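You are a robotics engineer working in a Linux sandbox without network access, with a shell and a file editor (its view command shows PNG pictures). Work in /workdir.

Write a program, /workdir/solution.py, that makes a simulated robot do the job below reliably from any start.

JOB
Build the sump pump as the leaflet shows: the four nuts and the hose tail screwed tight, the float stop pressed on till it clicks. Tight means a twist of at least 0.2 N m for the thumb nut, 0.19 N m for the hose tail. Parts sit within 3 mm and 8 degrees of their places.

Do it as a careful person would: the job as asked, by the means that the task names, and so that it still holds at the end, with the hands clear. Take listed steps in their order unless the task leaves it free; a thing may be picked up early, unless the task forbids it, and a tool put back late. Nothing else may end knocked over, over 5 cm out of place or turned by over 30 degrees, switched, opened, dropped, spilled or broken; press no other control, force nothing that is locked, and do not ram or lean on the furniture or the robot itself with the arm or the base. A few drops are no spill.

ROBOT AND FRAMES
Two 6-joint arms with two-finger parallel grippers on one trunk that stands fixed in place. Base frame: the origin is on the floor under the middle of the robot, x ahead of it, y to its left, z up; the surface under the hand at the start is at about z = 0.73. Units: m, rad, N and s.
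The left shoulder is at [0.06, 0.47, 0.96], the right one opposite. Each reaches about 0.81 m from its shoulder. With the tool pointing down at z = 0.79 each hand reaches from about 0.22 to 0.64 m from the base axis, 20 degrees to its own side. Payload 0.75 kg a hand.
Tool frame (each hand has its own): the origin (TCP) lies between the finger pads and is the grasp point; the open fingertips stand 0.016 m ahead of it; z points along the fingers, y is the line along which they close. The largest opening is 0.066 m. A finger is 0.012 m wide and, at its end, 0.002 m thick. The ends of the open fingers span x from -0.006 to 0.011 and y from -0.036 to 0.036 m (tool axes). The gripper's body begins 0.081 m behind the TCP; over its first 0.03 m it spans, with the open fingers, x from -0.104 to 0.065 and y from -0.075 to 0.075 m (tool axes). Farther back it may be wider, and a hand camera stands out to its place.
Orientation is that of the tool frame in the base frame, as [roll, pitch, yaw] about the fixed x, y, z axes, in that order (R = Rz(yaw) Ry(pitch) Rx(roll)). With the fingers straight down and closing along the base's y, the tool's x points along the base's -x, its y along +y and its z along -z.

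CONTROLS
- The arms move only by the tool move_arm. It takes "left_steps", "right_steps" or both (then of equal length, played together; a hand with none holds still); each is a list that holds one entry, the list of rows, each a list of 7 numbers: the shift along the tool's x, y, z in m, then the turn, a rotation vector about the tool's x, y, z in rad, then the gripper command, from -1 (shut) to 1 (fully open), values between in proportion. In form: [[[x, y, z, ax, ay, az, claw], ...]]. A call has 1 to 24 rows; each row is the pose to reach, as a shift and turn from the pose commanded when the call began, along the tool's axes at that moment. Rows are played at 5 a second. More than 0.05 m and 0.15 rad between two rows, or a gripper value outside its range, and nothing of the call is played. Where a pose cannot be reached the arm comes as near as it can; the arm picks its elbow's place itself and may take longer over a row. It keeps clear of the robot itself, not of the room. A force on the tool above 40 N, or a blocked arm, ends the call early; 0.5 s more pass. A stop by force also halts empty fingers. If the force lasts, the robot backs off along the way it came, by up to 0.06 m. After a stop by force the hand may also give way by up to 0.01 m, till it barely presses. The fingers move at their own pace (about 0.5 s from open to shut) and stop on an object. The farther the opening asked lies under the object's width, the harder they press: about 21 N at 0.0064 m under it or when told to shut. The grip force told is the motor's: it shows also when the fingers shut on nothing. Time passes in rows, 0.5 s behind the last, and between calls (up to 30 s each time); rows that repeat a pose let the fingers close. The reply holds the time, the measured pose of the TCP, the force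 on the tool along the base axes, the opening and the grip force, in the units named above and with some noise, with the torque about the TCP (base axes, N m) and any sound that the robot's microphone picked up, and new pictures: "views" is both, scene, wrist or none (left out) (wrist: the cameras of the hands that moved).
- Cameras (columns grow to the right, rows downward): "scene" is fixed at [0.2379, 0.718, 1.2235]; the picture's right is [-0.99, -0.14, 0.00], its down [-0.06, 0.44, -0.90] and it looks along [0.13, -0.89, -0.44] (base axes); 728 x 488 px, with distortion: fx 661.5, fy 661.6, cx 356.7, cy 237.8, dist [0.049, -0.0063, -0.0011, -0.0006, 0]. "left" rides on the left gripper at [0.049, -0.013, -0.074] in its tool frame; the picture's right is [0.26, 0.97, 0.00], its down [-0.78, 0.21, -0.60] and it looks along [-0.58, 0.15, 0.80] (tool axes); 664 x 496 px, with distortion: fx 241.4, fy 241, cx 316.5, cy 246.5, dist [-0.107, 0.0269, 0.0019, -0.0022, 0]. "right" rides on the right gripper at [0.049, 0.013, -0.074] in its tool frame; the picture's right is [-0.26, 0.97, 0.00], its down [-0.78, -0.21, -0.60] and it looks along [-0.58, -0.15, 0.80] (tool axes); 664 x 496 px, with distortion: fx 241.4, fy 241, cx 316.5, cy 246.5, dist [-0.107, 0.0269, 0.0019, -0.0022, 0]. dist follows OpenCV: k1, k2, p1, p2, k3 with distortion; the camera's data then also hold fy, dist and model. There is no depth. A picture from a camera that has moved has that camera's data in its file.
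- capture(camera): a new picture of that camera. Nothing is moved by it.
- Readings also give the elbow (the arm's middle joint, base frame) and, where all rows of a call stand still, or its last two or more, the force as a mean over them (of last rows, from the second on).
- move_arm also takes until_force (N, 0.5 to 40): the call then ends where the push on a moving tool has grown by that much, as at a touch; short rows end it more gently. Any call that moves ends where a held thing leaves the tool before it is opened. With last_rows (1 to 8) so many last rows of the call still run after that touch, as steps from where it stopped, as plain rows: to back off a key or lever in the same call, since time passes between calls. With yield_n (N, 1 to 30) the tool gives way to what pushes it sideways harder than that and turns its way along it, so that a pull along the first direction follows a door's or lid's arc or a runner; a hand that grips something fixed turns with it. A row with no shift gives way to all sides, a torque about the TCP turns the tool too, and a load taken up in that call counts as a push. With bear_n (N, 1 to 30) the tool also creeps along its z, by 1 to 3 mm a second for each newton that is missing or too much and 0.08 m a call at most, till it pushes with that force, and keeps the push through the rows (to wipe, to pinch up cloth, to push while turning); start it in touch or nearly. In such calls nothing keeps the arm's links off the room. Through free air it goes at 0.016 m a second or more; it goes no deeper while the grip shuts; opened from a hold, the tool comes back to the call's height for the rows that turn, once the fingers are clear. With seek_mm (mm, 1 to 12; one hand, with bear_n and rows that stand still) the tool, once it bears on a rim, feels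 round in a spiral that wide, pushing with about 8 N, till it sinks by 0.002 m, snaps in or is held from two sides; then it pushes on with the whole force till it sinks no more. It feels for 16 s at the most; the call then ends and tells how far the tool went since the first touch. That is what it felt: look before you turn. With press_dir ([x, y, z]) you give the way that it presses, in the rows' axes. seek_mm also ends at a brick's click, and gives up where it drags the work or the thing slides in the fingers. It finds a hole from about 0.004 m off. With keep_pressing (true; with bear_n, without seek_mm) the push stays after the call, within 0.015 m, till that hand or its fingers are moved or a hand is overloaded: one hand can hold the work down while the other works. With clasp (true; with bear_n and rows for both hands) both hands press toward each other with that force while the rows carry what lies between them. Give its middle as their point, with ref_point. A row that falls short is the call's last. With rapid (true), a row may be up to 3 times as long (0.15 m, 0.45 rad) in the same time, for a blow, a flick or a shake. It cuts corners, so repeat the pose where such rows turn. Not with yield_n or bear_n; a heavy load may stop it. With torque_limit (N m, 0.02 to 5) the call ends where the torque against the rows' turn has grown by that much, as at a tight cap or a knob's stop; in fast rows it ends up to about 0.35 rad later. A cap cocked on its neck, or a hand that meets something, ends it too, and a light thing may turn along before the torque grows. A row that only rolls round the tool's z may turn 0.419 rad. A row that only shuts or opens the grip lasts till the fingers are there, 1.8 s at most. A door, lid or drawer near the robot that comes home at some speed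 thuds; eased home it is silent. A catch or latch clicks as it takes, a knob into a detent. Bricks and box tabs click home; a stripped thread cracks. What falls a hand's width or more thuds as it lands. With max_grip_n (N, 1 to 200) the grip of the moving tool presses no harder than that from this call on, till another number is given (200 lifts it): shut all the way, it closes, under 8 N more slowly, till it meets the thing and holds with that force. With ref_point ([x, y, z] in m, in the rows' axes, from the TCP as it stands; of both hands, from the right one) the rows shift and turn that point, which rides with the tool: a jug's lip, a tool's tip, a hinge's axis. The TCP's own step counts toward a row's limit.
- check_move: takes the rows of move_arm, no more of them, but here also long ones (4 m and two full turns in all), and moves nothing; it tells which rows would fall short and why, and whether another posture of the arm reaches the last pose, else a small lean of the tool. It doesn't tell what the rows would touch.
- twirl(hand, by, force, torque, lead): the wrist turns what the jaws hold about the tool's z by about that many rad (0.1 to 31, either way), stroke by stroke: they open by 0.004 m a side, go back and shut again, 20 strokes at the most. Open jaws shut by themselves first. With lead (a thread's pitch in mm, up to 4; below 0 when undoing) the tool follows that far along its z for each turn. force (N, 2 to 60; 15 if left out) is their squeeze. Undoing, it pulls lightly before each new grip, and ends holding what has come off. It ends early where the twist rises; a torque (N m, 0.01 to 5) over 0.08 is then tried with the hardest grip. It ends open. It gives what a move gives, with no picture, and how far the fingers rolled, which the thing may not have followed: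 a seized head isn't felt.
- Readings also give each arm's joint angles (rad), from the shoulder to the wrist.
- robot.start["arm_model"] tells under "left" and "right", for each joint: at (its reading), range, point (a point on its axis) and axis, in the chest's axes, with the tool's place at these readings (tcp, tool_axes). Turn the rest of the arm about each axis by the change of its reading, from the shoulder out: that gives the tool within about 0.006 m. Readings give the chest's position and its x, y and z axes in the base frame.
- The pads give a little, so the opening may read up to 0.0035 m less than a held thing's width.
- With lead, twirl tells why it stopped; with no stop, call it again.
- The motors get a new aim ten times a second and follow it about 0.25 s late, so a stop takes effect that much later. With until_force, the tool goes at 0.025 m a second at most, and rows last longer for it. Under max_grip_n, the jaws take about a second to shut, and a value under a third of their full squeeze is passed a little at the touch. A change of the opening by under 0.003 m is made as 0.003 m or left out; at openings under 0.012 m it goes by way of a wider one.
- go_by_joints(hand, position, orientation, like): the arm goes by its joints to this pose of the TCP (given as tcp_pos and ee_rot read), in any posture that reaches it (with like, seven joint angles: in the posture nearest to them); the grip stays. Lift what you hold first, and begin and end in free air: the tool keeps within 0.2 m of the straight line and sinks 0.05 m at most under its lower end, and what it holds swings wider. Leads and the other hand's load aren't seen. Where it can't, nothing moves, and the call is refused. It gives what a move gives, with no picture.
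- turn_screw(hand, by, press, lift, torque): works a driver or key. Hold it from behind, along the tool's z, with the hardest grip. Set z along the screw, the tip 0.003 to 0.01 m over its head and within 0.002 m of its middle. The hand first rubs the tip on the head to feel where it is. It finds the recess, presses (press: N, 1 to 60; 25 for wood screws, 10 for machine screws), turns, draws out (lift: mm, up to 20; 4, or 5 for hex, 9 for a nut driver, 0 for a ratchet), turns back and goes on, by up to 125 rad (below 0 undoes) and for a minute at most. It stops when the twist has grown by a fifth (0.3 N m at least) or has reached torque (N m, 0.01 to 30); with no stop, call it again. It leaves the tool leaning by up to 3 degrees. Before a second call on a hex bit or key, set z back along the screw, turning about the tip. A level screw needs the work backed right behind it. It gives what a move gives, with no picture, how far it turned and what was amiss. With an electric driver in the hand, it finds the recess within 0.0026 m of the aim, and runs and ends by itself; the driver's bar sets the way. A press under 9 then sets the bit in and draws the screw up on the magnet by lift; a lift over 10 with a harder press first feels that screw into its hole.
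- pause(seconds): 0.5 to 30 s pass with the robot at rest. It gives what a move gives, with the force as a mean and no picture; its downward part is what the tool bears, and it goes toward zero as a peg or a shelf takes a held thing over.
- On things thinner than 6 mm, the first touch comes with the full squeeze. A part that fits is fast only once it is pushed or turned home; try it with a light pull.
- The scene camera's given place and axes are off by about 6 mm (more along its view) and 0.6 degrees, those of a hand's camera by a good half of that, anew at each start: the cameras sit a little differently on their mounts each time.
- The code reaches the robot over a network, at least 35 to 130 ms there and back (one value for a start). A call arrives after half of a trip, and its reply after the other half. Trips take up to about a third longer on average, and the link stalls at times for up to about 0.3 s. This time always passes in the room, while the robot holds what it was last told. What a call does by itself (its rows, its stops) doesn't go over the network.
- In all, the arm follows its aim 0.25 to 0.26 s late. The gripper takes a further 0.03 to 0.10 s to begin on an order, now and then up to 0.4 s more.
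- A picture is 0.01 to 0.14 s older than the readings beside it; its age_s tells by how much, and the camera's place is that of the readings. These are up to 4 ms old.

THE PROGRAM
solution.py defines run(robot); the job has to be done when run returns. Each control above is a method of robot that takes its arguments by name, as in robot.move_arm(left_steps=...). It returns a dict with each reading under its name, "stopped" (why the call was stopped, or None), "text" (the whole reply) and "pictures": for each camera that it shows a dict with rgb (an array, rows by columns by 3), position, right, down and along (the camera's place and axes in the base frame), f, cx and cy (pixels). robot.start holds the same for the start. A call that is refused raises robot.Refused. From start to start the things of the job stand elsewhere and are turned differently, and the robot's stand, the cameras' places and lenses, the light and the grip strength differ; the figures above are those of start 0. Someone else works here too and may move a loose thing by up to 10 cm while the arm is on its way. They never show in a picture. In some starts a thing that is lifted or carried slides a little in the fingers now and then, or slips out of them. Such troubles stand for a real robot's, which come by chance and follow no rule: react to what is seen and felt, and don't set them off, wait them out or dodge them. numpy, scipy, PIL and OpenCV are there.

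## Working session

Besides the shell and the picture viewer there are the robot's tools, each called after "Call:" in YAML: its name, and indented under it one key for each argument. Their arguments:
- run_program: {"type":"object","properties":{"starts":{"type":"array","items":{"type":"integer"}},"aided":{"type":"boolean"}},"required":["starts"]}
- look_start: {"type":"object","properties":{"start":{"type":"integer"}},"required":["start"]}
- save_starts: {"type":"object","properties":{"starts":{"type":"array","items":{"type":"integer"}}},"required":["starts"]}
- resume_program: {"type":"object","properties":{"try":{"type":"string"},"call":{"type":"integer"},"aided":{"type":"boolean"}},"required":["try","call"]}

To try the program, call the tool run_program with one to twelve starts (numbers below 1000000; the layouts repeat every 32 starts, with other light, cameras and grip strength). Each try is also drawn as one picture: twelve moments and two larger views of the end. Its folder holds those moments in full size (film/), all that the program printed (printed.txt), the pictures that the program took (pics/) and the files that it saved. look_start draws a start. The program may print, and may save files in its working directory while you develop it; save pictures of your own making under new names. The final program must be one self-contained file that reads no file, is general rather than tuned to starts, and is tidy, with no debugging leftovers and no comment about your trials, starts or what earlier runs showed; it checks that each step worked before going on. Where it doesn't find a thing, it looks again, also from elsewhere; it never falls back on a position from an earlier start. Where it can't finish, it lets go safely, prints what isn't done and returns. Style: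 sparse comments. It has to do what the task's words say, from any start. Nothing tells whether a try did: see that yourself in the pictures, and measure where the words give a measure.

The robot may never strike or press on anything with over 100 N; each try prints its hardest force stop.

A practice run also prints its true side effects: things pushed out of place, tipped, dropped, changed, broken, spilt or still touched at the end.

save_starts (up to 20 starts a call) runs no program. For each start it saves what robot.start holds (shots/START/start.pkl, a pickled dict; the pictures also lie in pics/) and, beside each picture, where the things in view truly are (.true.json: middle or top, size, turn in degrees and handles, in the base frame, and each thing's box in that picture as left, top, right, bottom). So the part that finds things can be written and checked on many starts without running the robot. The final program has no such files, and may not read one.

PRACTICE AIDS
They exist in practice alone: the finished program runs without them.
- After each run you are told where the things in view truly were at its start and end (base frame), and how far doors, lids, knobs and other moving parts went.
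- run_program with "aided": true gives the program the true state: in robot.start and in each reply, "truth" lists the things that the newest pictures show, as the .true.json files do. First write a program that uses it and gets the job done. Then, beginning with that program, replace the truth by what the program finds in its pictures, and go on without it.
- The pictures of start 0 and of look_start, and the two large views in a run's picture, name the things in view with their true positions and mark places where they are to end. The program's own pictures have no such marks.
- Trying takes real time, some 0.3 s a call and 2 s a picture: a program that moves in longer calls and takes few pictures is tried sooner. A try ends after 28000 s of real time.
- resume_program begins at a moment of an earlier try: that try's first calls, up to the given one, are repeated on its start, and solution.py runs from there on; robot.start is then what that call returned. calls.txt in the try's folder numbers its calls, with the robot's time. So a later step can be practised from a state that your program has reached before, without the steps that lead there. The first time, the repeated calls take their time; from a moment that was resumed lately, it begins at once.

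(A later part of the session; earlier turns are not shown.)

```bash
cd /workdir; cat src/e_hand.py src/f_parts.py
```

```text
# ---------------------------------------------------------------- the hand

OPEN = 0.0661
TIP, EYE = np.array([2.7, 0, 16.2]) * MM, np.array([49, 0, -74]) * MM
PITCH = np.array([0, 1, 1, 0, 1, 0], bool)
STIFFNESS = np.array([260, 260, 180, 120, 120, 120])
# Cross-sections of a finger: z, x from, x to, y from, y to (mm, y counted from the pad).
FINGER = np.array([(16.2, -2.3, 7.7, 0, 1.8), (-25, -15.7, 16.4, 3.5, 18.5), (-38, -22, 19, 4.5, 23),
                   (-50, -28, 29, 5, 24), (-62, -29, 30, 6, 25), (-72, -22, 23, 7, 25)])


def finger_corners(section, width, side):
    z, x0, x1, y0, y1 = section
    return np.array([(x, side * (width / MM / 2 + y), z) for x, y in ((x0, y0), (x1, y0), (x1, y1), (x0, y1))]) * MM


def finger_edges(width):
    shape = Shape()
    for side in (1, -1):
        tip, root = (finger_corners(s, width, side) / MM for s in FINGER[:2])
        shape.line(tip[0], tip[1], 4).line(tip[0], root[0]).line(tip[2], root[2])
    return shape


def finger_section(z):
    return [np.interp(-z, -FINGER[:, 0], v) for v in FINGER.T]


def finger_depth(view, tool, width):
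    """For each pixel the depth at which it meets a finger, rather too near than too far."""
    depth, slices = np.full(view.free.shape, 9.0, np.float32), []
    levels = np.r_[np.linspace(16.2, -25, 10), -31, -38, -44, -50, -56, -62, -72]
    for side, pair in itertools.product((1, -1), zip(levels, levels[1:])):
        P = np.vstack([finger_corners(finger_section(z), width, side) for z in pair])
        P = P[:, None, None] + np.linspace(0, 1, 4)[:, None] * (P[None, :, None] - P[:, None, None])
        Q = apply(inv(view.T) @ tool, P.reshape(-1, 3))
        slices.append((Q[:, 2].min(), cv2.convexHull(np.round(np.clip(view.lens(Q), -2000, 2000)).astype(np.int32))))
    for near, hull in sorted(slices, key=lambda s: -s[0]):
        cv2.fillConvexPoly(depth, hull, near)
    depth[-45:] = 0
    return cv2.erode(depth, np.ones((5, 5), np.uint8)).astype(np.float16)


@functools.cache
def hand_balls(millimetres):
    """Balls that cover the hand at an opening."""
    balls = []
    for z, side in itertools.product((16.2, 12, 8, 3, -2, -8, -15, -23, -31, -39, -48, -58, -70), (1, -1)):
        c = finger_corners(finger_section(z), millimetres * MM, side)
        for a, b in zip(c, np.roll(c, 1, 0)):
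            n = int(norm(b - a) / (0.004 + (16 - z) * 8e-5)) + 1
            balls += [(*(a + (b - a) * k / n) / MM, 0) for k in range(n)]
    balls += [(x, y, -95, 15) for x in (-11, 11) for y in range(-64, 65, 16)]
    balls += [(0, 0, z, 33) for z in range(-115, -230, -20)]
    balls += [(x, y, -84, 14) for x in (32, 52) for y in (-13, 13)]
    balls += [(x, y, z, 18) for x, z in ((-50, -122), (-72, -118), (-92, -104), (-95, -125)) for y in (-14, 14)]
    return np.array(balls) * MM


def ahead(P):
    """Which points, given in the tool's frame, the hand's camera has in view in front of the fingers."""
    x, y, z = np.moveaxis(P - EYE, -1, 0)
    return (x > -0.48 * z) & (x < 0.15 * z) & (abs(y) < 1.1 * z)


def upward(T):
    return T[:3, 2] if T[2, 2] > 0.9 else Z


class Arm:
    """One arm. Poses are true poses: joint offsets and the camera's mount are corrected, friction is led."""

    def __init__(self, robot, name):
        self.robot, self.name = robot, name
        start, side = robot.start, 1 if name == 'left' else -1
        self.shoulder = np.array(start['chest position']) + (0.06, 0.47 * side, 0)
        self.signs = np.array([-side, 1, 1, -side, 1, -side])
        self.offsets = np.zeros(6)
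        # Where each joint rests beside its command after a move backward and after a move forward.
        self.lag = np.array([[6, 33, 17, 3, 3, 6], [-6, 8, 1, -3, -1, -6]]) * 1e-3
        self.way = np.ones(6, int)
        self.opening, self.load, self.heard, self.wood = OPEN, None, '', None
        self.read(start)
        self.command, self.synced = self.T, False
        self.mount = self.named_mount = inv(self.T) @ View(start['pictures'][name]).T
        self.fingers = 0.7

    @property
    def q(self):
        return self.reading + self.offsets

    @property
    def T(self):
        return links(self.shoulder, self.q)[0]

    def read(self, reply):
        q = np.array(reply[self.name + '_joint angles'])[[0, 1, 3, 4, 5, 6]] * self.signs
        T = links(self.shoulder, q)[0]
        R = Rotation.from_euler('xyz', reply[self.name + '_ee_rot']).as_matrix()
        weight = np.array([6.0] * 3 + [1.2] * 3)
        J = jacobian(self.shoulder, q, T[:3, 3]) * weight[:, None]
        error = np.r_[reply[self.name + '_tcp_pos'] - T[:3, 3], rotvec(R @ T[:3, :3].T)] * weight
        self.reading = self.aim = q + np.linalg.solve(J.T @ J + np.eye(6), J.T @ error)
        self.width, self.moment = reply[self.name + '_grip_width'], np.array(reply[self.name + '_moment'])
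        self.heard += str(reply.get('heard', ''))
        self.reply = reply  #D

    def sync(self):
        """Make the commanded pose known by naming it outright."""
        T = links(self.shoulder, np.clip(self.reading - self.lag.mean(0), LOW, HIGH - 0.01))[0]
        self.read(self.robot.go_by_joints(hand=self.name, position=T[:3, 3].tolist(),
                                          orientation=Rotation.from_matrix(T[:3, :3]).as_euler('xyz').tolist()))
        self.command, self.synced = T, True

    def send(self, poses, openings, **options):
        rows = [[*gap(self.command, T).tolist(), float(2 * w / OPEN - 1)] for T, w in zip(poses, openings)]
        reply = self.robot.move_arm(**{self.name + '_steps': [rows]}, **options)
        self.read(reply)
        self.command, self.opening = poses[-1], openings[-1]
        note(self, reply)  #D
        if reply['stopped'] or 'out of reach' in reply['text']:
            self.command, self.synced = links(self.shoulder, self.reading)[0], False
            raise Trouble(f"the {self.name} arm: {reply['stopped'] or 'out of reach'}")

    def drive(self, orders, openings, **options):
        """Command these joint angles one after the other, in rows that are short enough."""
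        poses, widths = [self.command], []
        for order, width in zip(orders, np.broadcast_to(openings, len(orders))):
            order[1:3] = min(order[1], HIGH[1] - 0.003), max(order[2], CRANK + 0.15)
            last, x = poses[-1], gap(poses[-1], links(self.shoulder, order)[0])
            n = int(max(norm(x[:3]) / 0.048, norm(x[3:]) / 0.145) / (3 if options.get('rapid') else 1)) + 1
            poses += [last @ step(x * k / n) for k in range(1, n + 1)]
            widths += [min(width, OPEN)] * n
        for k in range(0, len(widths), 24):
            self.send(poses[k + 1:k + 25], widths[k:k + 24], **options)

    def play(self, path, opening=None, touching=False):
        """Move through joint angles. In free air the friction is learnt anew."""
        if np.isnan(path[-1]).any():
            raise Trouble(f'the {self.name} arm cannot reach a pose')
        aim, orders, moving = self.aim, [], np.zeros(6, bool)
        for q in (q - self.offsets for q in path if not np.isnan(q).any()):
            far = abs(q - aim) > 0.0012
            self.way, aim, moving = np.where(far, q > aim, self.way), np.where(far, q, aim), moving | far
            orders.append(q - np.where(moving | touching & PITCH, self.lag[self.way, range(6)], self.lag.mean(0)))
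        self.drive(orders, self.opening if opening is None else opening)
        if touching:
            self.aim = np.where(moving | PITCH, aim, self.aim)
        elif self.synced:
            error = np.clip(self.reading - q, -0.02, 0.02) * moving
            self.lag[self.way, range(6)] += 0.35 * error
            self.lag[1 - self.way, range(6)] += 0.15 * error

    def roll(self, q, rolls, openings):
        """Roll the wrist briskly about joint angles q; the other joints are led back to q while the fingers are open."""
        far = abs(q - self.q) > 0.002
        self.way = np.where(far, q > self.q, self.way)
        lags = [np.where(far & (width > 0), self.lag[self.way, range(6)], self.lag.mean(0)) for width in openings]
        self.drive(q - self.offsets - lags + np.outer(rolls, np.eye(6)[5]), openings, rapid=True)

    def clasp(self, opening, **options):
        """Move only the fingers."""
        aim = self.aim
        self.send([self.command] * 2, [min(opening, OPEN)] * 2, **options)
        self.aim = aim

    def line(self, T, pace):
        start = self.T
        x = gap(start, T)
        n = int(max(norm(x[:3]) / pace, norm(x[3:]) / (4 * pace))) + 1
        return solve(self.shoulder, np.array([start @ step(x * k / n) for k in range(1, n + 1)]))

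    def go(self, T, pace=0.02, **options):
        self.play(self.line(T, pace), **options)

    def rise(self, height, pace=0.007):
        """Go straight up, as far as the arm reaches."""
        path = self.line(lifted(self.T, height), pace)
        path = path[np.cumprod(path[:, 2] > CRANK + 0.16) > 0]
        if len(path):
            self.play(path)

    def height(self, goal):
        """How far the load is above a pose."""
        return (self.T @ self.load.held - goal)[:3, 3] @ upward(goal)

    def over(self, goal, height):
        """The tool's pose that holds the load so far above a pose."""
        return shift(upward(goal) * height) @ goal @ inv(self.load.held)

    def pressing(self, T, force):
        """The joint angles that make the soft joints press straight down at a pose."""
        q = solve(self.shoulder, T)
        return q - force * jacobian(self.shoulder, q, T[:3, 3])[2] / STIFFNESS

    def settle(self, T, point=TIP, within=0.0005, tries=3, pace=0.006):
        """Go to a pose and correct until a point of the hand is there; False if the hand is held up above it."""
        lag = self.lag.copy()
        for k in range(tries + 3):
            self.go(T, pace)
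            error = apply(self.T, point) - apply(T, point)
            if k and error[2] > max(0.005, 0.85 * above):
                self.lag = lag
                return False
            if norm(error * (1, 1, 0.4)) < (within if k < tries - 1 else max(2 * within, 0.0015)):
                break
            above = error[2]
        return True

    def balls(self):
        """Balls that cover the hand and what it holds."""
        if self.load:
            return np.vstack([hand_balls(int(self.width / MM)), skin_balls(self.load.kind.shape, self.load.held)])
        return hand_balls(round(self.opening / MM))

    def route(self, goal, things, margin=0.015):
        """A way for the joints that keeps the hand off the things, over higher and higher detours."""
        balls, ends = self.balls(), (self.q, goal)

        def room(q):
            return clearance(moved(links(self.shoulder, q)[0], balls), things, margin)

        def raised(q, height):
            T = lifted(links(self.shoulder, q)[0], height)
            inward = unit((self.shoulder - T[:3, 3]) * (1, 1, 0))
            for back in np.arange(0, 0.2, 0.005):
                if strain(self.shoulder, shift(inward * back) @ T) < np.inf:
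                    return solve(self.shoulder, shift(inward * back) @ T)
            return q

        spots = [(links(self.shoulder, q)[0][:3, 3], room(q) - 0.003) for q in ends]
        top = max(p[2] for p, _ in spots)
        best = (-np.inf, None)
        for height in (None, 0, 0.02, 0.05, 0.08, 0.12, 0.17):
            stops = [] if height is None else [raised(q, top + height - p[2]) for q, (p, _) in zip(ends, spots)]
            stops, path = [ends[0], *stops, ends[1]], []
            for a, b in zip(stops, stops[1:]):
                x = gap(links(self.shoulder, a)[0], links(self.shoulder, b)[0])
                n = int(max(norm(x[:3]) / 0.012, abs(b - a).max() / 0.06)) + 1
                path += [a + (b - a) * k / n for k in range(1, n + 1)]
            worst = 0
            for q in path:
                p = links(self.shoulder, q)[0][:3, 3]
                need = min(margin, *(gap0 + 0.15 * norm(p - p0) for p0, gap0 in spots))
                worst = min(worst, room(q) - need)
                if worst < best[0]:
                    break
            best = max(best, (worst, path), key=lambda b: b[0])
            if worst == 0:
                break
        if best[0] < -0.01:
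            raise Trouble(f'the {self.name} arm finds no free way')
        return best[1]

    def travel(self, T, things, opening=None):
        goal = solve(self.shoulder, T)
        if np.isnan(goal).any():
            raise Trouble(f'the {self.name} arm cannot reach a pose')
        if not self.synced:
            self.sync()
        self.opening = max(self.opening, opening or 0)
        path = self.route(goal, things)
        n = len(path)
        self.play([path[k] for k in range(n) if k < 1 or k >= n - 2 or (n - k) % 2 == 0] + path[-1:], opening)

    def viewpoint(self, point, things, distance, along=-Z, spins=range(0, 360, 20)):
        """The handiest tool pose that shows a point above the fingers from about this direction, or None."""
        ray = self.mount[:3, :3] @ unit([0, -0.5, 1])
        out = unit((point - self.shoulder) * (1, 1, 0))
        q0, options = self.q, []
        for lean, spin in itertools.product((0, 0.15, 0.3, 0.5, 0.75, 1.1), spins):
            v = unit(along + lean * out)
            R = rot(v * spin * DEG) @ rot(swing(-Z, v)) @ rot(Z * heading(out)) @ DOWN @ rot(swing(ray, Z))
            T = pose(R, point - v * distance - R @ self.mount[:3, 3])
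            if strain(self.shoulder, T) < np.inf:
                q = solve(self.shoulder, T)
                options.append((5 * lean + 0.3 * abs(q - q0).max() + 0.3 * abs(q[3]), T))
        for _, T in sorted(options, key=lambda o: o[0]):
            if clearance(moved(T, self.balls()), things) > 0.015:
                return T

    def picture(self):
        view = View(self.robot.capture(camera=self.name)['pictures'][self.name], self.T @ self.mount)
        view.arm, view.reading, view.width = self, self.reading, self.width
        view.free = finger_depth(view, self.T, self.width)
        return view

    def find_fingers(self, view):
        """Correct the camera's mount by where the fingertips show, if they show better than before."""
        bare = copy.copy(view)
        bare.T, bare.free = self.named_mount, np.full_like(view.free, 9)
        shape, sigma = finger_edges(view.width), [0.005] * 3 + [0.004] * 3
        best = max((fit([bare], shape, shift(d), sigma, (8, 5, 3, 2, 1, 1), np.eye(4))
                    for d in itertools.product((-0.005, 0, 0.005), repeat=3)), key=lambda f: f.score)
        log('fingers', self.name, best.score, best.T[:3, 3] / MM)  #D
        if best.score > self.fingers:
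            self.mount, self.fingers = inv(best.T) @ self.named_mount, best.score


# ---------------------------------------------------------------- the pump's parts

TABLE, BOARD, PLATE = 0.730, 0.742, 0.754
BOARD_HALF = np.array([0.16, 0.4])
STUDS = [(47, 47), (-47, 47), (-47, -47), (47, -47)]
ROD, OUTLET = (-98, 0), (88, 0)
TILTS = (0, 5, -5, 12, -12, 24, -24, 36, -36, 48, -48, 60, -60, 75, -75, 90, -90, 110, -110, 135, -135)


def foot_shape():
    s = Shape().block((-5, 0), (120, 68), -12, -2.1).block((-5, 0), (114, 62), -12, 0)
    s.frame((-5, 0), (119.85, 67.85), -2.15, 0.6)
    s.frame((0, -56), (30.2, 6.1), 0.1).frame((90, -34), (18.1, 6.1), 0.1)
    s.tube(24.6, 0, 17.2, 4.4).ring(24.6, 17.2).ring(4.4, 17.2)
    for at in STUDS:
        s.drum(7.8, 0, 17.2, at=at).drum(2.7, 17.2, 59.5, at=at, ends=(0, 0)).ring(2, 60.7, at)
    s.drum(9, 0, 7, at=ROD).drum(4, 7, 82, at=ROD, ends=(0, 0.5)).drum(2.8, 82, 92, at=ROD, ends=(0, 1))
    return s


def add_lugs(s, radius, height, bore, half, rib):
    for at in STUDS:
        yaw = heading(at)
        R = rot(Z * yaw)
        s.drum(radius, 0, height, bore, at, ends=(0.4, 1)).block((R @ (46, 0, 0))[:2], (14, half), 0, rib, yaw)
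        for y, (z, w) in itertools.product((half, -half), ((0.5, 0.4), (rib, 1))):
            s.line(R @ (37, y, z), R @ (57, y, z), w)
    return s


def casing_shape():
    s = Shape().tube(36, 0, 23.6, 30).tube(36, 0, 19.1, 24.8).tube(36, 0, 3, 14.8).wall(36, 0, 23.6).ring(36, 1, w=0.4)
    s.ring(36, 23.6).ring(29.9, 23.6).ring(24.8, 19.1).ring(14.8, 3).ring(29.9, 19.1, w=0.4).ring(24.8, 3, w=0.4)
    s.tube(18, 0, 33, 10.3, OUTLET).wall(18, 0, 33, OUTLET).drum(15.8, 33, 43.7, 10.3, OUTLET, ends=(0, 1))
    s.block((53, 0), (19, 11.8), 0, 15.3)
    for y, z in itertools.product((11.8, -11.8), (1, 15.3)):
        s.line((36, y, z), (72, y, z), 0.5)
    return add_lugs(s, 8.9, 23.9, 3.4, 4, 20.9)


def motor_shape():
    s = Shape().drum(35.8, 0, 6, ends=(0.4, 0.7)).drum(28.9, 6, 62, ends=(1, 0)).drum(28.9, 62, 73.6, ends=(1, 0.7))
    return add_lugs(s.tube(25, 0, 77.9).ring(25, 77.9, w=0.7).ring(9, 78), 10.8, 5.8, 3.5, 8.2, 5.8)


def grip(width, z, at=(0, 0), azimuth=0, cost=0.0):
    """Where the fingertips take a part: they close along its y, turned by the azimuth (mm, degrees)."""
    return pose(rot(Z * azimuth * DEG), np.array([*at, z]) * MM), width * MM, cost


class Kind:
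    """A sort of part. Its origin is the middle of its underside; a round one may be turned about its z at will."""

    def __init__(self, name, paint, shape, grips, round=True, number=1, rack=None, two_way=False):
        self.name, self.paint, self.shape, self.round, self.number = name, paint, shape, round, number
        low, high = shape.bounds()
        self.height, self.radius = high[2], abs(np.r_[low[:2], high[:2]]).max()
        shape.middle, shape.paint = Z * self.height / 2, paint
        self.lying = max(np.arange(90, 115) * DEG, key=lambda a: ((shape.skin() - shape.middle) @ rot(Y * a)[2]).min())
        self.grips, self.rack, self.two_way = grips, rack, two_way
        self.racked = rack and Group([(shape, np.eye(4)), (rack[1], np.eye(4))])

    def shown(self, held):
        """The share of its edges that the hand's camera sees in front of the fingers; 0 if it is too near."""
        eye = apply(inv(held), EYE)
        P, _, weight = self.shape.outline(eye, 0.006)
        seen = ahead(apply(held, P)) & ~self.shape.hides(eye, P)
        return weight @ seen / weight.sum() * (self.shape.distance(eye[None])[0] > 0.035)

    def grasps(self):
        """Poses of the tool on the part, each with the width between the fingers and a cost."""
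        grasps = []
        for (G, width, cost), tilt in itertools.product(self.grips, TILTS if self.round else TILTS[:11]):
            deeper = np.interp(abs(tilt), (48, 75), (0, 0.003))
            tool = G @ pose(rot(Y * tilt * DEG) @ DOWN) @ shift(Z * deeper - TIP)
            shown = 1 if self.round else self.shown(inv(tool))
            balls = moved(tool, hand_balls(round(width / MM) + 2))
            if shown > 0.15 and clearance(balls, [(self.shape, np.eye(4))]) > 0:
                grasps.append((tool, width, cost + abs(tilt) / 40 + 2 * max(0, 1 - shown / 0.3)))
        return grasps


class Part:
    """held: its pose in a hand; place: its pose on the foot, once fitted; unsure: it has to be looked at again."""

    def __init__(self, kind, T):
        self.kind, self.T, self.shape = kind, T, kind.shape
        self.arm = self.held = self.taken = self.place = None
        self.unsure = self.lost = False
        self.score = self.width = self.relays = 0
        self.sightings, self.goal = [], None

    @property
    def body(self):
        return self.kind.shape, self.T

    @property
    def middle(self):
        return apply(self.T, self.kind.shape.middle)

    def near(self, T):
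        x = gap(T, self.T)
        return norm(x[:3]) < 0.006 and angle(T[:3, 2], self.T[:3, 2]) < 0.15 and (self.kind.round or abs(x[5]) < 0.1)


FOOT = Kind('pump foot', GREY, foot_shape(), [grip(52.6, 7, azimuth=a) for a in range(0, 360, 30)], round=False)
SHAFT = Kind('ceramic shaft', GREY | WOOD | GLARE, Shape().drum(4, 0, 74, ends=(0.5, 0.5)), [grip(8, 52)], two_way=True,
             rack=(0.0002, Shape().drum(10.7, 0, 11.3, ends=(0.5, 0.5))))
SCREEN = Kind('inlet screen', GREY, Shape().drum(28.9, 0, 17, 27.1, ends=(0.5, 1)), [grip(57.8, 7)], two_way=True)
BUSH = Kind('thrust bush', YELLOW | GLARE, Shape().drum(8.4, 0, 9, 5.2, ends=(0.5, 1)), [grip(16.8, 3.5)], two_way=True)
CASING = Kind('pump casing', BLUE, casing_shape(),
              [grip(8, 10, np.multiply(at, 0.7), heading(at) / DEG) for at in STUDS]
              + [grip(11.2, 11, at, a + flip, 0.2) for at, a in (((0, 30.4), 0), ((0, -30.4), 0), ((-30.4, 0), 90))
                 for flip in (0, 180)]
              + [grip(17.8, 13, at, heading(at) / DEG + a, 0.2) for at in STUDS for a in (0, 25, -25, 50, -50)]
              + [grip(36, 22, OUTLET, a, 0.4) for a in (0, 30, -30, 60, -60)], round=False)
IMPELLER = Kind('impeller', GREY, Shape().tube(21.9, 0, 9).ring(21.9, 1.5).drum(12.4, 14.4, 42.3, ends=(1, 0.7))
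                .tube(11.15, 0, 44, 4.2).ring(11.15, 44, w=0.7).ring(4.2, 44),
                [grip(24.8, 28), grip(24.8, 35, cost=0.3)])
SEAL = Kind('casing seal', RED, Shape().tube(29.3, 1.6, 3.4, 24.5).tube(27.8, 0, 5, 26)
            .ring(26.9, 2.5, cord=2.65).ring(26.9, 2.5, cord=-2.65), [grip(5, 1, (0, 27)), grip(5, 1, (0, -27))], two_way=True,
            rack=(0.010, Shape().block((0, 17), (28, 5), -10, 0).block((0, -17), (28, 5), -10, 0)))
MOTOR = Kind('pump motor', DARK, motor_shape(), [grip(57.8, 48, azimuth=a) for a in range(0, 360, 15)], round=False)
WASHER = Kind('stud washer', GREY, Shape().tube(8.9, 0, 2, 3.5).ring(8.9, 2).ring(3.55, 2).ring(8.9, 0, w=0.3),
              [grip(17.8, -3), grip(17.8, 0.3, cost=0.5)], number=4, two_way=True, rack=(0.008, Shape().tube(5.5, -8, 0).tube(2.7, 0, 4)))
NUT = Kind('thumb nut', YELLOW | GLARE, Shape().drum(12.75, 4, 14, 3.2, ends=(0.7, 1)).drum(7, 0, 4, 3.2, ends=(1, 0)), [grip(25.5, 7)], number=4)
VALVE = Kind('check valve', RED, Shape().tube(9.7, 0, 3).ring(9.7, 2.7).drum(4.8, 3, 33.8, ends=(0.3, 0.7)),
             [grip(9.6, 26)])
TAIL = Kind('hose tail', GREY, Shape().drum(20.6, 0, 16.6, ends=(0.7, 1)).tube(10.5, 16.6, 22)
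            .tube(11.25, 22, 48, 7.8).wall(12.1, 22, 44, w=0.6).ring(11.25, 48).ring(7.8, 48),
            [grip(41, 7), grip(22.6, 30, cost=0.5)])
FLOAT = Kind('switch float', YELLOW, Shape().drum(21, 4.5, 31, ends=(0.7, 0.7)).tube(16, 0, 36.2, 4.6)
             .ring(16, 36.2).ring(6.35, 36.2).ring(16, 0).ring(6.35, 0),
             [grip(42, 17), grip(42, 26, cost=0.3)])
STOP = Kind('float stop', GREEN, Shape().drum(8.9, 0, 13.6, ends=(0.7, 0.5)).tube(7, 0, 15.8).ring(7, 15.8, w=0.7).ring(3.3, 0),
            [grip(17.8, 6)])
```

```bash
cd /workdir; cat src/i_bench.py src/c_vision.py
```

```text
# ---------------------------------------------------------------- the bench

ROOM = (Shape().block((450, 0), (400, 900), 0, TABLE / MM).block((0, 0), (190, 900), 0, 835)
        .tube(90, 0, 1000, at=(60, 470)).tube(90, 0, 1000, at=(60, -470)), np.eye(4))
PLANK = Shape().block((0, 0), BOARD_HALF / MM + 2, -12, 0)
LEAFLET = Shape().block((100, 0), (100, 250), -50, 320)
COVER = Shape().block((0, 0), (300, 700), -70, 48)
CRUISE = BOARD + 0.064
AROUND = 0.1 * np.array([X, Y, -X, -Y])
SEEN, LIKELY = 0.45, 0.54
PLAINEST_FIRST = CASING, MOTOR, FLOAT, SEAL, VALVE, STOP, NUT, IMPELLER, SCREEN, WASHER, TAIL, BUSH, SHAFT


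def sigmas(side, height, lean, spin):
    return np.array([side, side, height, lean, lean, spin])


class Bench:
    """The two arms and what is known about the things in front of them."""

    def __init__(self, robot):
        self.arms = [Arm(robot, 'right'), Arm(robot, 'left')]
        self.board, self.surveyed = shift((0.46, -0.08, BOARD)), False
        self.foot, self.foot_doubt, self.parts, self.racks, self.pump = None, None, [], [], []

    def bodies(self, *but):
        return [p.body for p in self.parts if not (p.arm or p.lost or p in but)]

    def loose(self):
        return [p for p in self.parts if p.place is None and not (p.arm or p.lost)]

    def things(self, *but):
        leaflet = self.board @ pose(rot(Y * 0.4), (BOARD_HALF[0] + 0.015, 0, TABLE - BOARD))
        return [ROOM, (PLANK, self.board), (LEAFLET, leaflet)] + self.racks + self.bodies(*but)

    def obstacles(self):
        """What a travelling hand keeps off: also a layer over the bench in which something may stand unseen."""
        return self.things() + [(COVER, lifted(self.board, 0 if self.surveyed else 0.06))]

    def park(self, arm):
        T = pose(DOWN, arm.shoulder + (0.27, 0, 0.02))
        if norm(arm.T[:3, 3] - T[:3, 3]) > 0.03:
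            arm.travel(T, self.obstacles())

    def visit(self, arm, T, opening=None):
        """Bring a hand to a pose, with the other arm out of its way."""
        self.park(self.arms[arm is self.arms[0]])
        arm.travel(T, self.obstacles(), opening)

    def nearest(self, point):
        return min(self.arms, key=lambda arm: norm(point - arm.shoulder))

    def look(self, point, distance, along=-Z, arm=None, **options):
        """A list with a picture of a point from about this direction; empty where the arm cannot get there."""
        arm = arm or self.nearest(point)
        T = arm.viewpoint(point, self.obstacles(), distance, along, **options)
        if T is None:
            return []
        self.visit(arm, T, None if arm.load else OPEN)
        return [arm.picture()]

    def calibrate(self):
        """Look at the foot from several sides with each arm: that shows the arms' errors, and the board."""
        views, sights = [], []

        def own():
            return [view for view, _, _ in sights if view.arm is arm]

        def sight(view):
            views.append(view)
            if arm.fingers < 0.92:
                arm.find_fingers(view)
            refresh(view)
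            starts = [self.foot.T] if own() else [T for _, T in foot_guesses(view)]
            best = max((fit([view], FOOT.shape, T, [0.02] * 3 + [0.06] * 3, (8, 6, 4, 2, 1, 1)) for T in starts),
                       key=lambda f: f.score)
            log('foot', arm.name, best.score, best.count)  #D
            if best.score > 0.55 and best.count > 170:
                if self.foot is None:
                    self.foot = Part(FOOT, best.T)
                    self.foot.place, self.parts = np.eye(4), [self.foot]
                sights.append((view, inv(view.T) @ best.T, best.cov))
                self.foot.T = calibrate(self.arms, self.foot.T, sights)

        for arm in self.arms:
            for spot in (None, (0.42, -0.08), (0.42, 0.04), (0.42, -0.22), (0.32, -0.08), (0.52, -0.08), (0.42, 0.2)):
                for view in self.look(np.array([*spot, PLATE]), 0.3, arm=arm) if spot else [arm.picture()]:
                    sight(view)
                if own():
                    break
            else:
                raise Trouble(f'the {arm.name} camera does not find the pump foot')
            out = unit((self.foot.middle - arm.shoulder) * (1, 1, 0))
            side = np.cross(Z, out)
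            for k, (distance, spin, lean) in enumerate((
                    (0.24, 0, 0.5 * out), (0.24, 90, 0.5 * side), (0.24, 150, 0 * out), (0.24, -90, 0.4 * out),
                    (0.3, 150, 0.5 * out), (0.3, -60, out - 0.5 * side), (0.32, 60, out + 0.5 * side), (0.3, 0, out))):
                if k < 4 or len(own()) < 4:
                    for view in self.look(self.foot.T[:3, 3], distance, lean - Z, arm, spins=spin + np.array([0, -30, 30])):
                        sight(view)
        for view in views:
            refresh(view)
        for arm in self.arms:
            arm.wood = wood_colour(own(), self.foot.T)
        self.board = Map(views).board()
        self.join(self.foot)

    def survey(self):
        points = [(x, y, 0) for k, y in enumerate((0.42, 0.21, 0, -0.21, -0.42))
                  for x in (-0.15, 0, 0.14)[::1 if k % 2 else -1]]
        return [view for point in apply(self.board, points) for view in self.look(point, 0.25)]

    def identify(self, views):
        """Find all parts in pictures of the whole bench: first those that are plain to see, then the others."""
        chart = Map(views)
        self.board, self.surveyed = chart.board(), True
        self.parts = [self.foot] + [Part(kind, self.foot.T) for kind in PLAINEST_FIRST for _ in range(kind.number)]
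        for part in self.parts[1:]:
            part.lost = True
        for least, kind in itertools.product((LIKELY, SEEN - 0.07), PLAINEST_FIRST):
            lost = [part for part in self.parts if part.kind is kind and part.lost]
            matches = lost and find(views, chart, self.board, kind, len(lost), self.bodies(), bool(kind.rack))
            for part, found in zip(lost, matches):
                if found.score > least:
                    self.adopt(part, found, views)

    def adopt(self, part, found, views):
        kind, point = part.kind, found.middle
        part.T, part.lost, part.shape = found.T, False, kind.racked if found.racked else kind.shape
        part.unsure = found.score < SURE - 0.1 * found.racked or found.T[2, 2] < 0.995
        part.unsure |= kind.round and not found.racked and beyond(self.board, point) > -kind.radius
        if found.racked:
            self.racks.append((kind.rack[1], found.T))
        if kind is MOTOR:
            options = [part.T @ pose(rot(Z * k * np.pi / 2)) for k in range(4)]
            proof = np.array([sum(label_proof(view, T, self.bodies(part)) for view in views) for T in options])
            second, first = np.argsort(proof)[2:]
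            part.T, part.unsure = options[first], part.unsure or proof[first] - proof[second] < 15
            log('label', proof)  #D
        log('found', kind.name, found.score, point / MM, angle(found.T[:3, 2], Z) / DEG, part.unsure, truly(kind, part.T))  #D

    def inspect(self, part, point, guesses=()):
        """Look closely from several sides for a loose part near a point: its match, or None, and the pictures."""
        kind = part.kind
        if kind is MOTOR:
            views = [v for a in range(4) for v in self.look(point, 0.2, rot(Z * a * np.pi / 2) @ guesses[0][:3, 1] - Z)]
        else:
            distance = 0.15 + kind.radius / 2 + kind.height / 2
            views = self.look(point, distance) + self.look(point, distance + 0.02, 0.6 * Y * np.sign(point[1]) - Z)
        ways = [(False, False)] + [(True, False, guesses)] * kind.round + [(False, True)] * (part.shape is kind.racked)
        matches = [match(views, kind, point, self.board, self.bodies(part), 0.012 + 0.2 * kind.height, *way)
                   for way in (ways if kind.round else [(False, False, guesses)]) if views]
        found = max(filter(None, matches), key=lambda m: m.gain + 5 * m.racked, default=None)
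        log('inspect', kind.name, found and found.score)  #D
        return found, views

    def candidates(self, part):
        """Close looks at a loose part's last place, then at likely places round it and all over the bench."""
        kind, point, views, tried = part.kind, part.middle, [], []
        if not part.lost:
            yield self.inspect(part, point, [part.T])
        elif on_foot(point, self.bodies()):
            fallen = landing(kind, resting(kind, part.T[:3, :3], point, PLATE), self.bodies())
            for T in (part.goal, fallen)[part.goal is None:]:
                yield self.inspect(part, apply(T, kind.shape.middle), [T, fallen])
        for stage in ([0 * X], AROUND, None):
            views += (self.survey() if stage is None else
                      [v for d in stage for v in self.look(point * (1, 1, 0) + Z * BOARD + d, 0.25)])
            chart = Map(views)
            matches = [m for racked in {False, part.shape is kind.racked}
                       for m in find(views, chart, self.board, kind, 1, self.bodies(part), racked, strayed=True)]
            for found in sorted(matches, key=lambda m: -m.score)[:2 + 2 * (stage is None)]:
                if found.score > (0.35 if stage is None else SEEN) and all(norm(found.middle - p) > 0.01 for p in tried):
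                    tried.append(found.middle)
                    yield self.inspect(part, found.middle, [found.T])

    def search(self, part):
        """Find a loose part anew. A faint match, or one that was of no use before, waits for a better one."""
        best = (SEEN - 0.05, None, None)
        for found, views in self.candidates(part):
            merit = found.score - 0.04 * sum(norm(found.middle - p) < 0.015 for p in part.sightings) if found else 0
            best = max(best, (merit, found, views), key=lambda b: b[0])
            if merit > LIKELY:
                break
        if best[1]:
            self.adopt(part, *best[1:])
            part.sightings.append(part.middle)
        part.lost, part.unsure = not best[1], False
        return not part.lost

    def review(self, point):
        """Look round a point, and search for the loose parts there that are not where they were."""
        views = [view for d in AROUND for view in self.look(point * (1, 1, 0) + Z * BOARD + d, 0.25)]
        for part in self.loose():
            if norm(part.middle - point) < 0.2:
                kind, others = part.kind, self.bodies(part)
                found = match(views, kind, part.middle, self.board, others, 0.008, False, part.shape is kind.racked, [part.T])
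                log('review', kind.name, found and found.score, found and norm(found.middle - part.middle) / MM)  #D
                if not found or found.score < SEEN or norm(found.middle - part.middle) > 0.012:
                    self.search(part)

    def see(self, view, part, T, cov, reach=0.0, others=None, guesses=(), plane=(X, Y)):
        """Fit a part near a pose that is known with this covariance; it is also sought within a reach of it."""
        kind = part.kind
        loads = [(arm.load.kind.shape, arm.T @ arm.load.held) for arm in self.arms if arm.load not in (None, part)]
        others = occluders([view], kind, apply(T, kind.shape.middle), (others or self.bodies(part)) + loads)
        starts = [T, *guesses]
        if reach:
            straight, *turned = (sweep([view], kind, part.shape, S, reach, others, plane) for S in starts)
            starts = [T] + [poses[0] for _, poses in [straight] + sorted(turned, key=lambda s: -s[0])[:4]]
        spreads = (4,) * int(kind.radius > 0.04) + (2.5, 1.5, 1, 1)
        fits = [fit([view], part.shape, S, cov, spreads, T, others) for S in starts]
        for f in fits:
            x = gap(T, f.T)
            f.score *= min(1, 0.6 + colour_share(view, kind, f.T, others))
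            f.good, f.gain = f.score > SEEN, (f.count + 10) * (f.score - 0.3) - min(x @ np.linalg.solve(cov, x), 8)
        found = max(fits, key=lambda f: f.gain)
        shot(view, part, found, others)  #D
        log('  see', kind.name, found.score, int(found.count), 'col', colour_share(view, kind, found.T, others), gap(T, found.T)[:3] / MM, gap(T, found.T)[3:] / DEG, truly(kind, found.T))  #D
        return found

    def join(self, part):
        """From now on this fitted part helps to locate the pump."""
        self.pump.append(part)
        self.foot.shape = Group([(p.kind.shape, p.place) for p in self.pump])

    def locate(self, view, fresh=False, guesses=()):
        """Bring the pump's pose up to date, as this hand sees it from here; False if the picture is not clear."""
        T = level(self.foot.T, PLATE) if fresh else self.foot.T
        cov = doubt(sigmas(0.005, 0.003, 0.012, 0.03)) if fresh else 3 * self.foot_doubt + doubt([0.0005] * 3 + [0.004] * 3)
        found = self.see(view, self.foot, T, cov, 0.012 * fresh, self.bodies(*self.pump) + [(SLAB, self.board)], guesses)
        if found.score < SEEN or found.count < 90:
            return False
        self.foot_doubt = found.cov
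        for part in self.parts:
            if part.place is not None:
                part.T = found.T @ part.place
        return True

    def find_pump(self, arm):
        """Look for the pump from above, wherever it may have been moved."""
        for offset in (0 * X, 0.1 * Y, -0.1 * Y):
            for view in self.look(self.foot.middle + offset, 0.24, arm=arm):
                last = self.foot.T
                for T in [last] + [T for _, T in foot_guesses(view)]:
                    self.foot.T = fit([view], self.foot.shape, T, sigmas(0.02, 0.005, 0.03, 0.06), (8, 6, 4)).T
                    if self.locate(view, fresh=True):
                        return
                self.foot.T = last
        raise Trouble('the pump was not found')


# ---------------------------------------------------------------- pictures

WOOD, BLUE, GREEN, RED, YELLOW, GLARE, GREY, DARK = (1 << k for k in range(8))


def chroma(rgb):
    """Logarithms of red over green, of green and of blue over green."""
    tone = np.log(rgb + np.float32(4))
    return tone - tone[..., 1:2] * np.float32([1, 0, 1])


def paints(rgb, wood):
    """The colour classes of pixels, one bit each, judged against the wood as that camera shows it."""
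    red, light, blue = np.moveaxis(chroma(rgb) - wood, -1, 0)
    grey = (abs(red + 0.18) < 0.13) & (abs(blue - 0.27) < 0.17)
    classes = ((abs(red) < 0.1) & (abs(blue) < 0.12), (blue > 0.48) & (red < -0.25), (red < -0.42) & (blue < 0.4),
               red > 0.33, (blue < -0.2) & (abs(red) < 0.3), (light > 0.45) & (red < -0.09) & (blue < 0.22), grey,
               grey & (light < -0.45))
    return sum(c.astype(np.uint8) << k for k, c in enumerate(classes))


def edge_field(rgb):
    """Edges as complex numbers: their size is up to 1, their angle twice that of the edge's normal."""
    tone = np.log(rgb + np.float32(30))
    tone = 2 * tone - tone.mean(-1, keepdims=True)
    gx, gy = (cv2.Sobel(tone, -1, *d, scale=1 / 8) for d in ((1, 0), (0, 1)))
    field = (gx * gx - gy * gy).mean(-1) + 2j * (gx * gy).mean(-1)
    return field / (cv2.dilate(abs(field), np.ones((3, 3))) + 0.022 ** 2)


class View:
    """A picture, the pose of its camera and, for each pixel, how far it sees before it meets the hand."""

    def __init__(self, pic, T=None):
        self.tone = cv2.GaussianBlur(np.asarray(pic['rgb']).astype(np.uint16) * 64, (0, 0), 0.6)
        self.rgb = np.asarray(pic['rgb'])  #D
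        self.number = pic.get('number')  #D
        self.f = np.array([pic['f'], pic.get('fy', pic['f'])])
        self.c = np.array([pic['cx'], pic['cy']])
        self.dist = np.array(pic.get('dist', [0.0] * 5), float)
        u, _, v = np.linalg.svd(np.array([pic['right'], pic['down'], pic['along']], float).T)
        self.T = pose(u @ v, pic['position']) if T is None else T
        self.size = np.array(self.tone.shape[1::-1])
        self.free = np.full(self.tone.shape[:2], 9.0, np.float16)

    def paint(self):
        bits = paints(self.tone / np.float32(64), self.arm.wood)
        return bits | np.roll(bits, 1, 0) | np.roll(bits, -1, 0) | np.roll(bits, 1, 1) | np.roll(bits, -1, 1)

    def field(self):
        return ndimage.gaussian_filter(edge_field(self.tone / np.float32(64)), 0.9) * (self.free > 1)

    def pick(self, image, uv):
        k = np.clip(uv + 0.5, 0, self.size - 1).astype(int)
        return image[k[..., 1], k[..., 0]]

    def lens(self, Q):
        z = np.maximum(Q[..., 2], 1e-4)
        x, y = np.clip(Q[..., 0] / z, -4, 4), np.clip(Q[..., 1] / z, -4, 4)
        k1, k2, p1, p2 = self.dist[:4]
        r2 = x * x + y * y
        s = 1 + r2 * (k1 + k2 * r2)
        return np.stack([x * s + 2 * p1 * x * y + p2 * (r2 + 2 * x * x),
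                         y * s + 2 * p2 * x * y + p1 * (r2 + 2 * y * y)], -1) * self.f + self.c

    def project(self, P):
        return self.lens(apply(inv(self.T), P))

    def rays(self, uv):
        K = np.array([[self.f[0], 0, self.c[0]], [0, self.f[1], self.c[1]], [0, 0, 1]])
        n = cv2.undistortPointsIter(np.asarray(uv, float).reshape(-1, 1, 2), K, self.dist, None, None, (3, 30, 1e-6))
        return unit(np.c_[n[:, 0], np.ones(len(n))]) @ self.T[:3, :3].T

    def at_height(self, uv, z):
        r, eye = self.rays(uv), self.T[:3, 3]
        return eye + r * (z - eye[2]) / np.minimum(r[:, 2:], -1e-3)

    def shows(self, uv, margin=3, depth=1.0):
        inside = ((uv >= margin) & (uv < self.size - 1 - margin)).all(-1)
        return inside & (self.pick(self.free, uv) > depth)

    def sees(self, P, bodies=()):
        """Which points show in the picture, hidden neither by the hand nor by the bodies."""
        Q = apply(inv(self.T), P)
        ok = self.shows(self.lens(Q), 3, Q[:, 2]) & (Q[:, 2] > 0.01)
        for shape, T in bodies:
            ok[ok] = ~shape.hides(apply(inv(T), self.T[:3, 3]), apply(inv(T), P[ok]))
        return ok

    def colours(self, uv):
        flat = np.asarray(uv, np.float32).reshape(-1, 2)
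        grid = np.resize(flat, (len(flat) // 512 + 1, 512, 2))
        out = cv2.remap(self.tone, grid, None, cv2.INTER_LINEAR, borderMode=cv2.BORDER_REPLICATE)
        return out.reshape(-1, 3)[:len(flat)].reshape(*np.shape(uv)[:-1], 3) / np.float32(64)


class Outline:
    """The visible edge points of a shape at a pose, and how they move across themselves as the pose changes."""

    def __init__(self, view, shape, T, others=(), spacing=3.0):
        C = inv(view.T) @ T
        eye = inv(C)[:3, 3]
        P, tangent, weight = shape.outline(eye, spacing * norm(eye - shape.middle) / view.f[0])
        ok = view.sees(apply(T, P), [(shape, T), *others])
        self.index = np.flatnonzero(ok)  #D
        self.P, self.weight, self.Q = P[ok], weight[ok], apply(C, P[ok])
        self.uv = view.lens(self.Q)
        self.slope = slope = np.stack([view.lens(self.Q + 1e-5 * a) - self.uv for a in C[:3, :3].T], -1) / 1e-5
        _, cell, crowd = np.unique(self.uv // min(spacing, 4) @ [1, 1000], return_inverse=True, return_counts=True)
        self.weight *= np.minimum(1, 1.7 / crowd[cell])
        self.along = unit(np.einsum('nij,nj->ni', slope, tangent[ok]))
        self.normal = self.along[:, ::-1] * [1, -1]
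        g = np.einsum('ni,nij->nj', self.normal, slope)
        self.J = np.c_[g, np.cross(self.P, g)]


class Edges(Outline):
    """An outline with the picture's edge strength across each of its points."""

    def __init__(self, view, shape, T, reach, others=()):
        super().__init__(view, shape, T, others)
        self.d = np.arange(-reach, reach + 0.1, 0.5)
        across = np.r_[self.d[0] - [1, 0.5], self.d, self.d[-1] + [0.5, 1]]
        grid = (self.uv[:, None, None] + across[:, None, None] * self.normal[:, None, None]
                + np.array([-2.0, -1, 0, 1, 2])[:, None] * self.along[:, None, None])
        tone = view.colours(grid).mean(2) + 45
        tone /= tone.mean(1, keepdims=True)
        change = (tone[:, 4:] - tone[:, :-4] + 2 * (tone[:, 3:-1] - tone[:, 1:-3])) / 4
        grey = change.mean(-1)
        S = np.sqrt(grey ** 2 + 4 * ((change - grey[..., None]) ** 2).mean(-1))
        S *= view.shows(grid[:, 2:-2, 2], 1, self.Q[:, 2:])
        lo, mid, hi = S[:, :-2], S[:, 1:-1], S[:, 2:]
        contrast = mid / tone[:, 3:-3].mean(-1)
        self.peak = ((mid > lo) & (mid >= hi) & (lo > 0) & (hi > 0)) * contrast ** 2 / (contrast ** 2 + 0.03 ** 2)
        self.peak *= np.sqrt(mid / (ndimage.maximum_filter1d(S, 13, axis=1)[:, 1:-1] + 1e-9))
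        self.where = self.d[1:-1] + 0.25 * (hi - lo) / np.maximum(2 * mid - lo - hi, 1e-9) * (self.peak > 0)

    def match(self, expected, spread):
        """Where each point's edge probably lies, and how sure that is."""
        p = self.peak * np.exp(-0.5 * ((self.where - expected[:, None]) / spread) ** 2)
        s = p.sum(1)
        return (p * self.where).sum(1) / (s + 1e-9), s / (s + 0.15)

    def support(self, tolerance=0.8):
        if not len(self.P):
            return np.zeros(0)
        return (self.peak * np.exp(-0.5 * (self.where / tolerance) ** 2)).max(1)


class Fit:
    """A pose found in pictures: score is the mean support of its edges, count their number, cov its covariance."""

    def __init__(self, T, score, count, cov):
        self.T, self.score, self.count, self.cov = T, score, count, cov
        self.p, self.axis = T[:3, 3], T[:3, 2]


def fit(views, shape, T, sigma, spreads=(4, 2, 1), prior=None, others=()):
    """Lay a shape on the pictures' edges. sigma (six values or a covariance): how far it may stray from the prior."""
    prior = T if prior is None else prior
    sigma = np.asarray(sigma, float)
    info = np.diag(sigma ** -2.0) if sigma.ndim == 1 else np.linalg.inv(sigma)
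    H = info
    for spread in spreads:
        edges = [e for e in (Edges(v, shape, T, int(2.5 * spread + 2), others) for v in views) if len(e.P)]
        if not edges:
            break
        x, off = np.zeros(6), gap(prior, T)
        for s in spread * np.array([1, 1, 0.85, 0.7, 0.6]):
            H, b = info.copy(), -info @ off
            for e in edges:
                d, sure = e.match(e.J @ x, s)
                w = e.weight * sure / (1 + s * s)
                H += e.J.T @ (e.J * w[:, None])
                b += e.J.T @ (w * d)
            x = np.linalg.solve(H, b)
        T = T @ step(x)
    edges = [Edges(v, shape, T, 4, others) for v in views]
    count = sum(e.weight.sum() for e in edges)
    return Fit(T, sum(e.weight @ e.support() for e in edges) / (count + 4), count, np.linalg.inv(H))
```

```bash
cd /workdir; cat dev/seat.py; cat dev/xarm.py; cat dev/full.py; ls; ls runs 2>/dev/null | tail -20
```

```text
import sys,glob,re
# prints the insertion trace of one kind in all runs
kind=sys.argv[1]
for pat in sys.argv[2:]:
  for run in sorted(glob.glob(f'/workdir/runs/{pat}*')):
    try: L=open(run+'/log.txt').read().split('\n')
    except FileNotFoundError: continue
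    cur=None; out=[]
    for l in L:
        m=re.match(r'\[(\d+)\]\s+(.*)',l)
        if not m: continue
        c,t=m.groups()
        if t.startswith('PLAN'):
            cur=kind in t[:22]
            if cur and 'take -' in t and 'direct' in t: w=re.search(r'put (\w).* grasp (\d+) lean (\d+)',t); out.append(f'\n  {c} {w[1]} g{w[2]} l{w[3]}')
        if not cur: continue
        v=re.findall(r'\[([^\]]*)\]',t)
        f=lambda s:','.join('%.0f'%float(x) if abs(float(x))>=10 else '%.1f'%float(x) for x in s.split(',')).replace('0.','.').replace('-.0','0')
        if t.startswith('start'): out.append('S'+f(v[0]))
        elif t.startswith('lower'): out.append('|'+f(v[0]))
        elif t.startswith('wiggle'): out.append('W'+f(v[0]))
        elif t.startswith('left'): out.append('L'+f(v[0]))
        elif t.startswith('CHECK'): out.append('C'+('' if 'True' in t else '?')+f(v[0])+'/'+f(v[1]))
        elif t.startswith('TROUBLE'): out.append('T('+t[8:][-22:]+')')
    print(run.split('/')[-1],' '.join(out))
exec(open('/workdir/dev/lib.py').read())
from rec import *
SH={'left':np.array([.06,.47,.96]),'right':np.array([.06,-.47,.96])}
def readT(r,n): return pose(Rotation.from_euler('xyz',r[n+'_ee_rot']).as_matrix(),r[n+'_tcp_pos'])
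def readq(r,n):
    q=np.array(r[n+'_joint angles'])[[0,1,3,4,5,6]]
    return q*([-1,1,1,-1,1,-1] if n=='left' else 1)
exec(open('/workdir/dev/hooks.py').read())
class FakeRobot:
    def __init__(s,start): s.start=start
def startviews(s):
    d=pickle.load(open(f'/workdir/shots/{s}/start.pkl','rb')); out=[]
    for n in SH:
        R=FakeRobot(d); R.capture=lambda camera:d; a=Arm(R,n); v=a.picture(); a.find_fingers(v); out.append(a.picture())
    return out
def packview(v):
    return dict(n=v.arm.name,number=v.number,T=v.T,reading=v.reading,width=v.width,mount=v.arm.mount,offsets=v.arm.offsets.copy())
def unpack(run,p):
    files=sorted(glob.glob(run+f"/pics/*_{p['n']}.png"),key=lambda a:int(a.split('/')[-1].split('_')[0]))
    path=files[p['number']]; v=View(loadpic(path),p['T']); v.path=path; v.width=p['width']; v.tool=p['T']@inv(p['mount'])
    v.free=finger_depth(v,v.tool,v.width); return v
def mosaic(views,z=.745,pitch=.001):
    xs=np.arange(.75,.18,-pitch); ys=np.arange(.48,-.72,-pitch); P=np.stack([*np.meshgrid(xs,ys,indexing='ij'),np.full((len(xs),len(ys)),z)],-1)
    out=np.zeros(P.shape[:2]+(3,),np.uint8); best=np.full(P.shape[:2],9.); cnt=np.zeros(P.shape[:2])
    for v in views:
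        uv=v.project(P).astype(np.float32); d=np.linalg.norm(P-v.T[:3,3],axis=-1); ok=v.shows(uv,10)&(apply(inv(v.T),P)[...,2]>0.03); c=d*d/(v.T[2,3]-z); m=ok&(c<best); best[m]=c[m]; out[m]=cv2.remap(v.rgb,uv,None,1)[m]; cnt+=ok&(c<.45)
    return out,best,cnt
exec(open('/workdir/dev/xarm.py').read())
import traceback
class Abort(BaseException): pass
LIMIT=dict(troubles=6,real=4200,until=None)
_ck=checkpoint; _N=[0]
def checkpoint(b,tag):
    _ck(b,tag)
    _N[0]+=tag.startswith('trouble')
    if _N[0]>=LIMIT['troubles'] or _time.time()-_T0>LIMIT['real'] or (LIMIT['until'] and tag.startswith(LIMIT['until'])): raise Abort(tag)
_run=run
def guarded(f):
    try: f()
    except Abort as e: log('ABORT',e); print('abort',e)
    except Exception: log(traceback.format_exc()); print(traceback.format_exc()[-300:])
def run(robot): guarded(lambda:_run(devrobot(robot)))
def resumed(path,prep=None):
    def run(robot):
        def f():
            b=restore(robot,glob.glob('/workdir/runs/'+path)[0])
            if prep: prep(b)
            global Fitter; F=Fitter; Fitter=lambda r:b
            try: _run(_ROBOT[0])
            finally: Fitter=F
        guarded(f)
    return run
START=int(os.getcwd().split('start')[-1]) if 'start' in os.getcwd() else -1
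def only(pred):
    m=Fitter.mount
    Fitter.mount=lambda s,seat: m(s,seat) if pred(s,seat) else None
def farnut(b,seat):
    d=lambda s:min(norm((b.site(s)[:3,3]-a.shoulder)[:2]) for a in b.arms)
    return seat.kind is NUT and d(seat)==max(d(s) for s in b.seats if s.kind is NUT)
dev
final.py
old
pics
runs
shots
solution.py
src
start0
tools_truth.py
044_start113
044_start115
044_start117
044_start118
044_start121
044_start122
044_start96
044_start99
045_start100
045_start101
045_start108
045_start111
045_start119
045_start120
045_start123
045_start124
045_start127
045_start145
045_start97
045_start98
```

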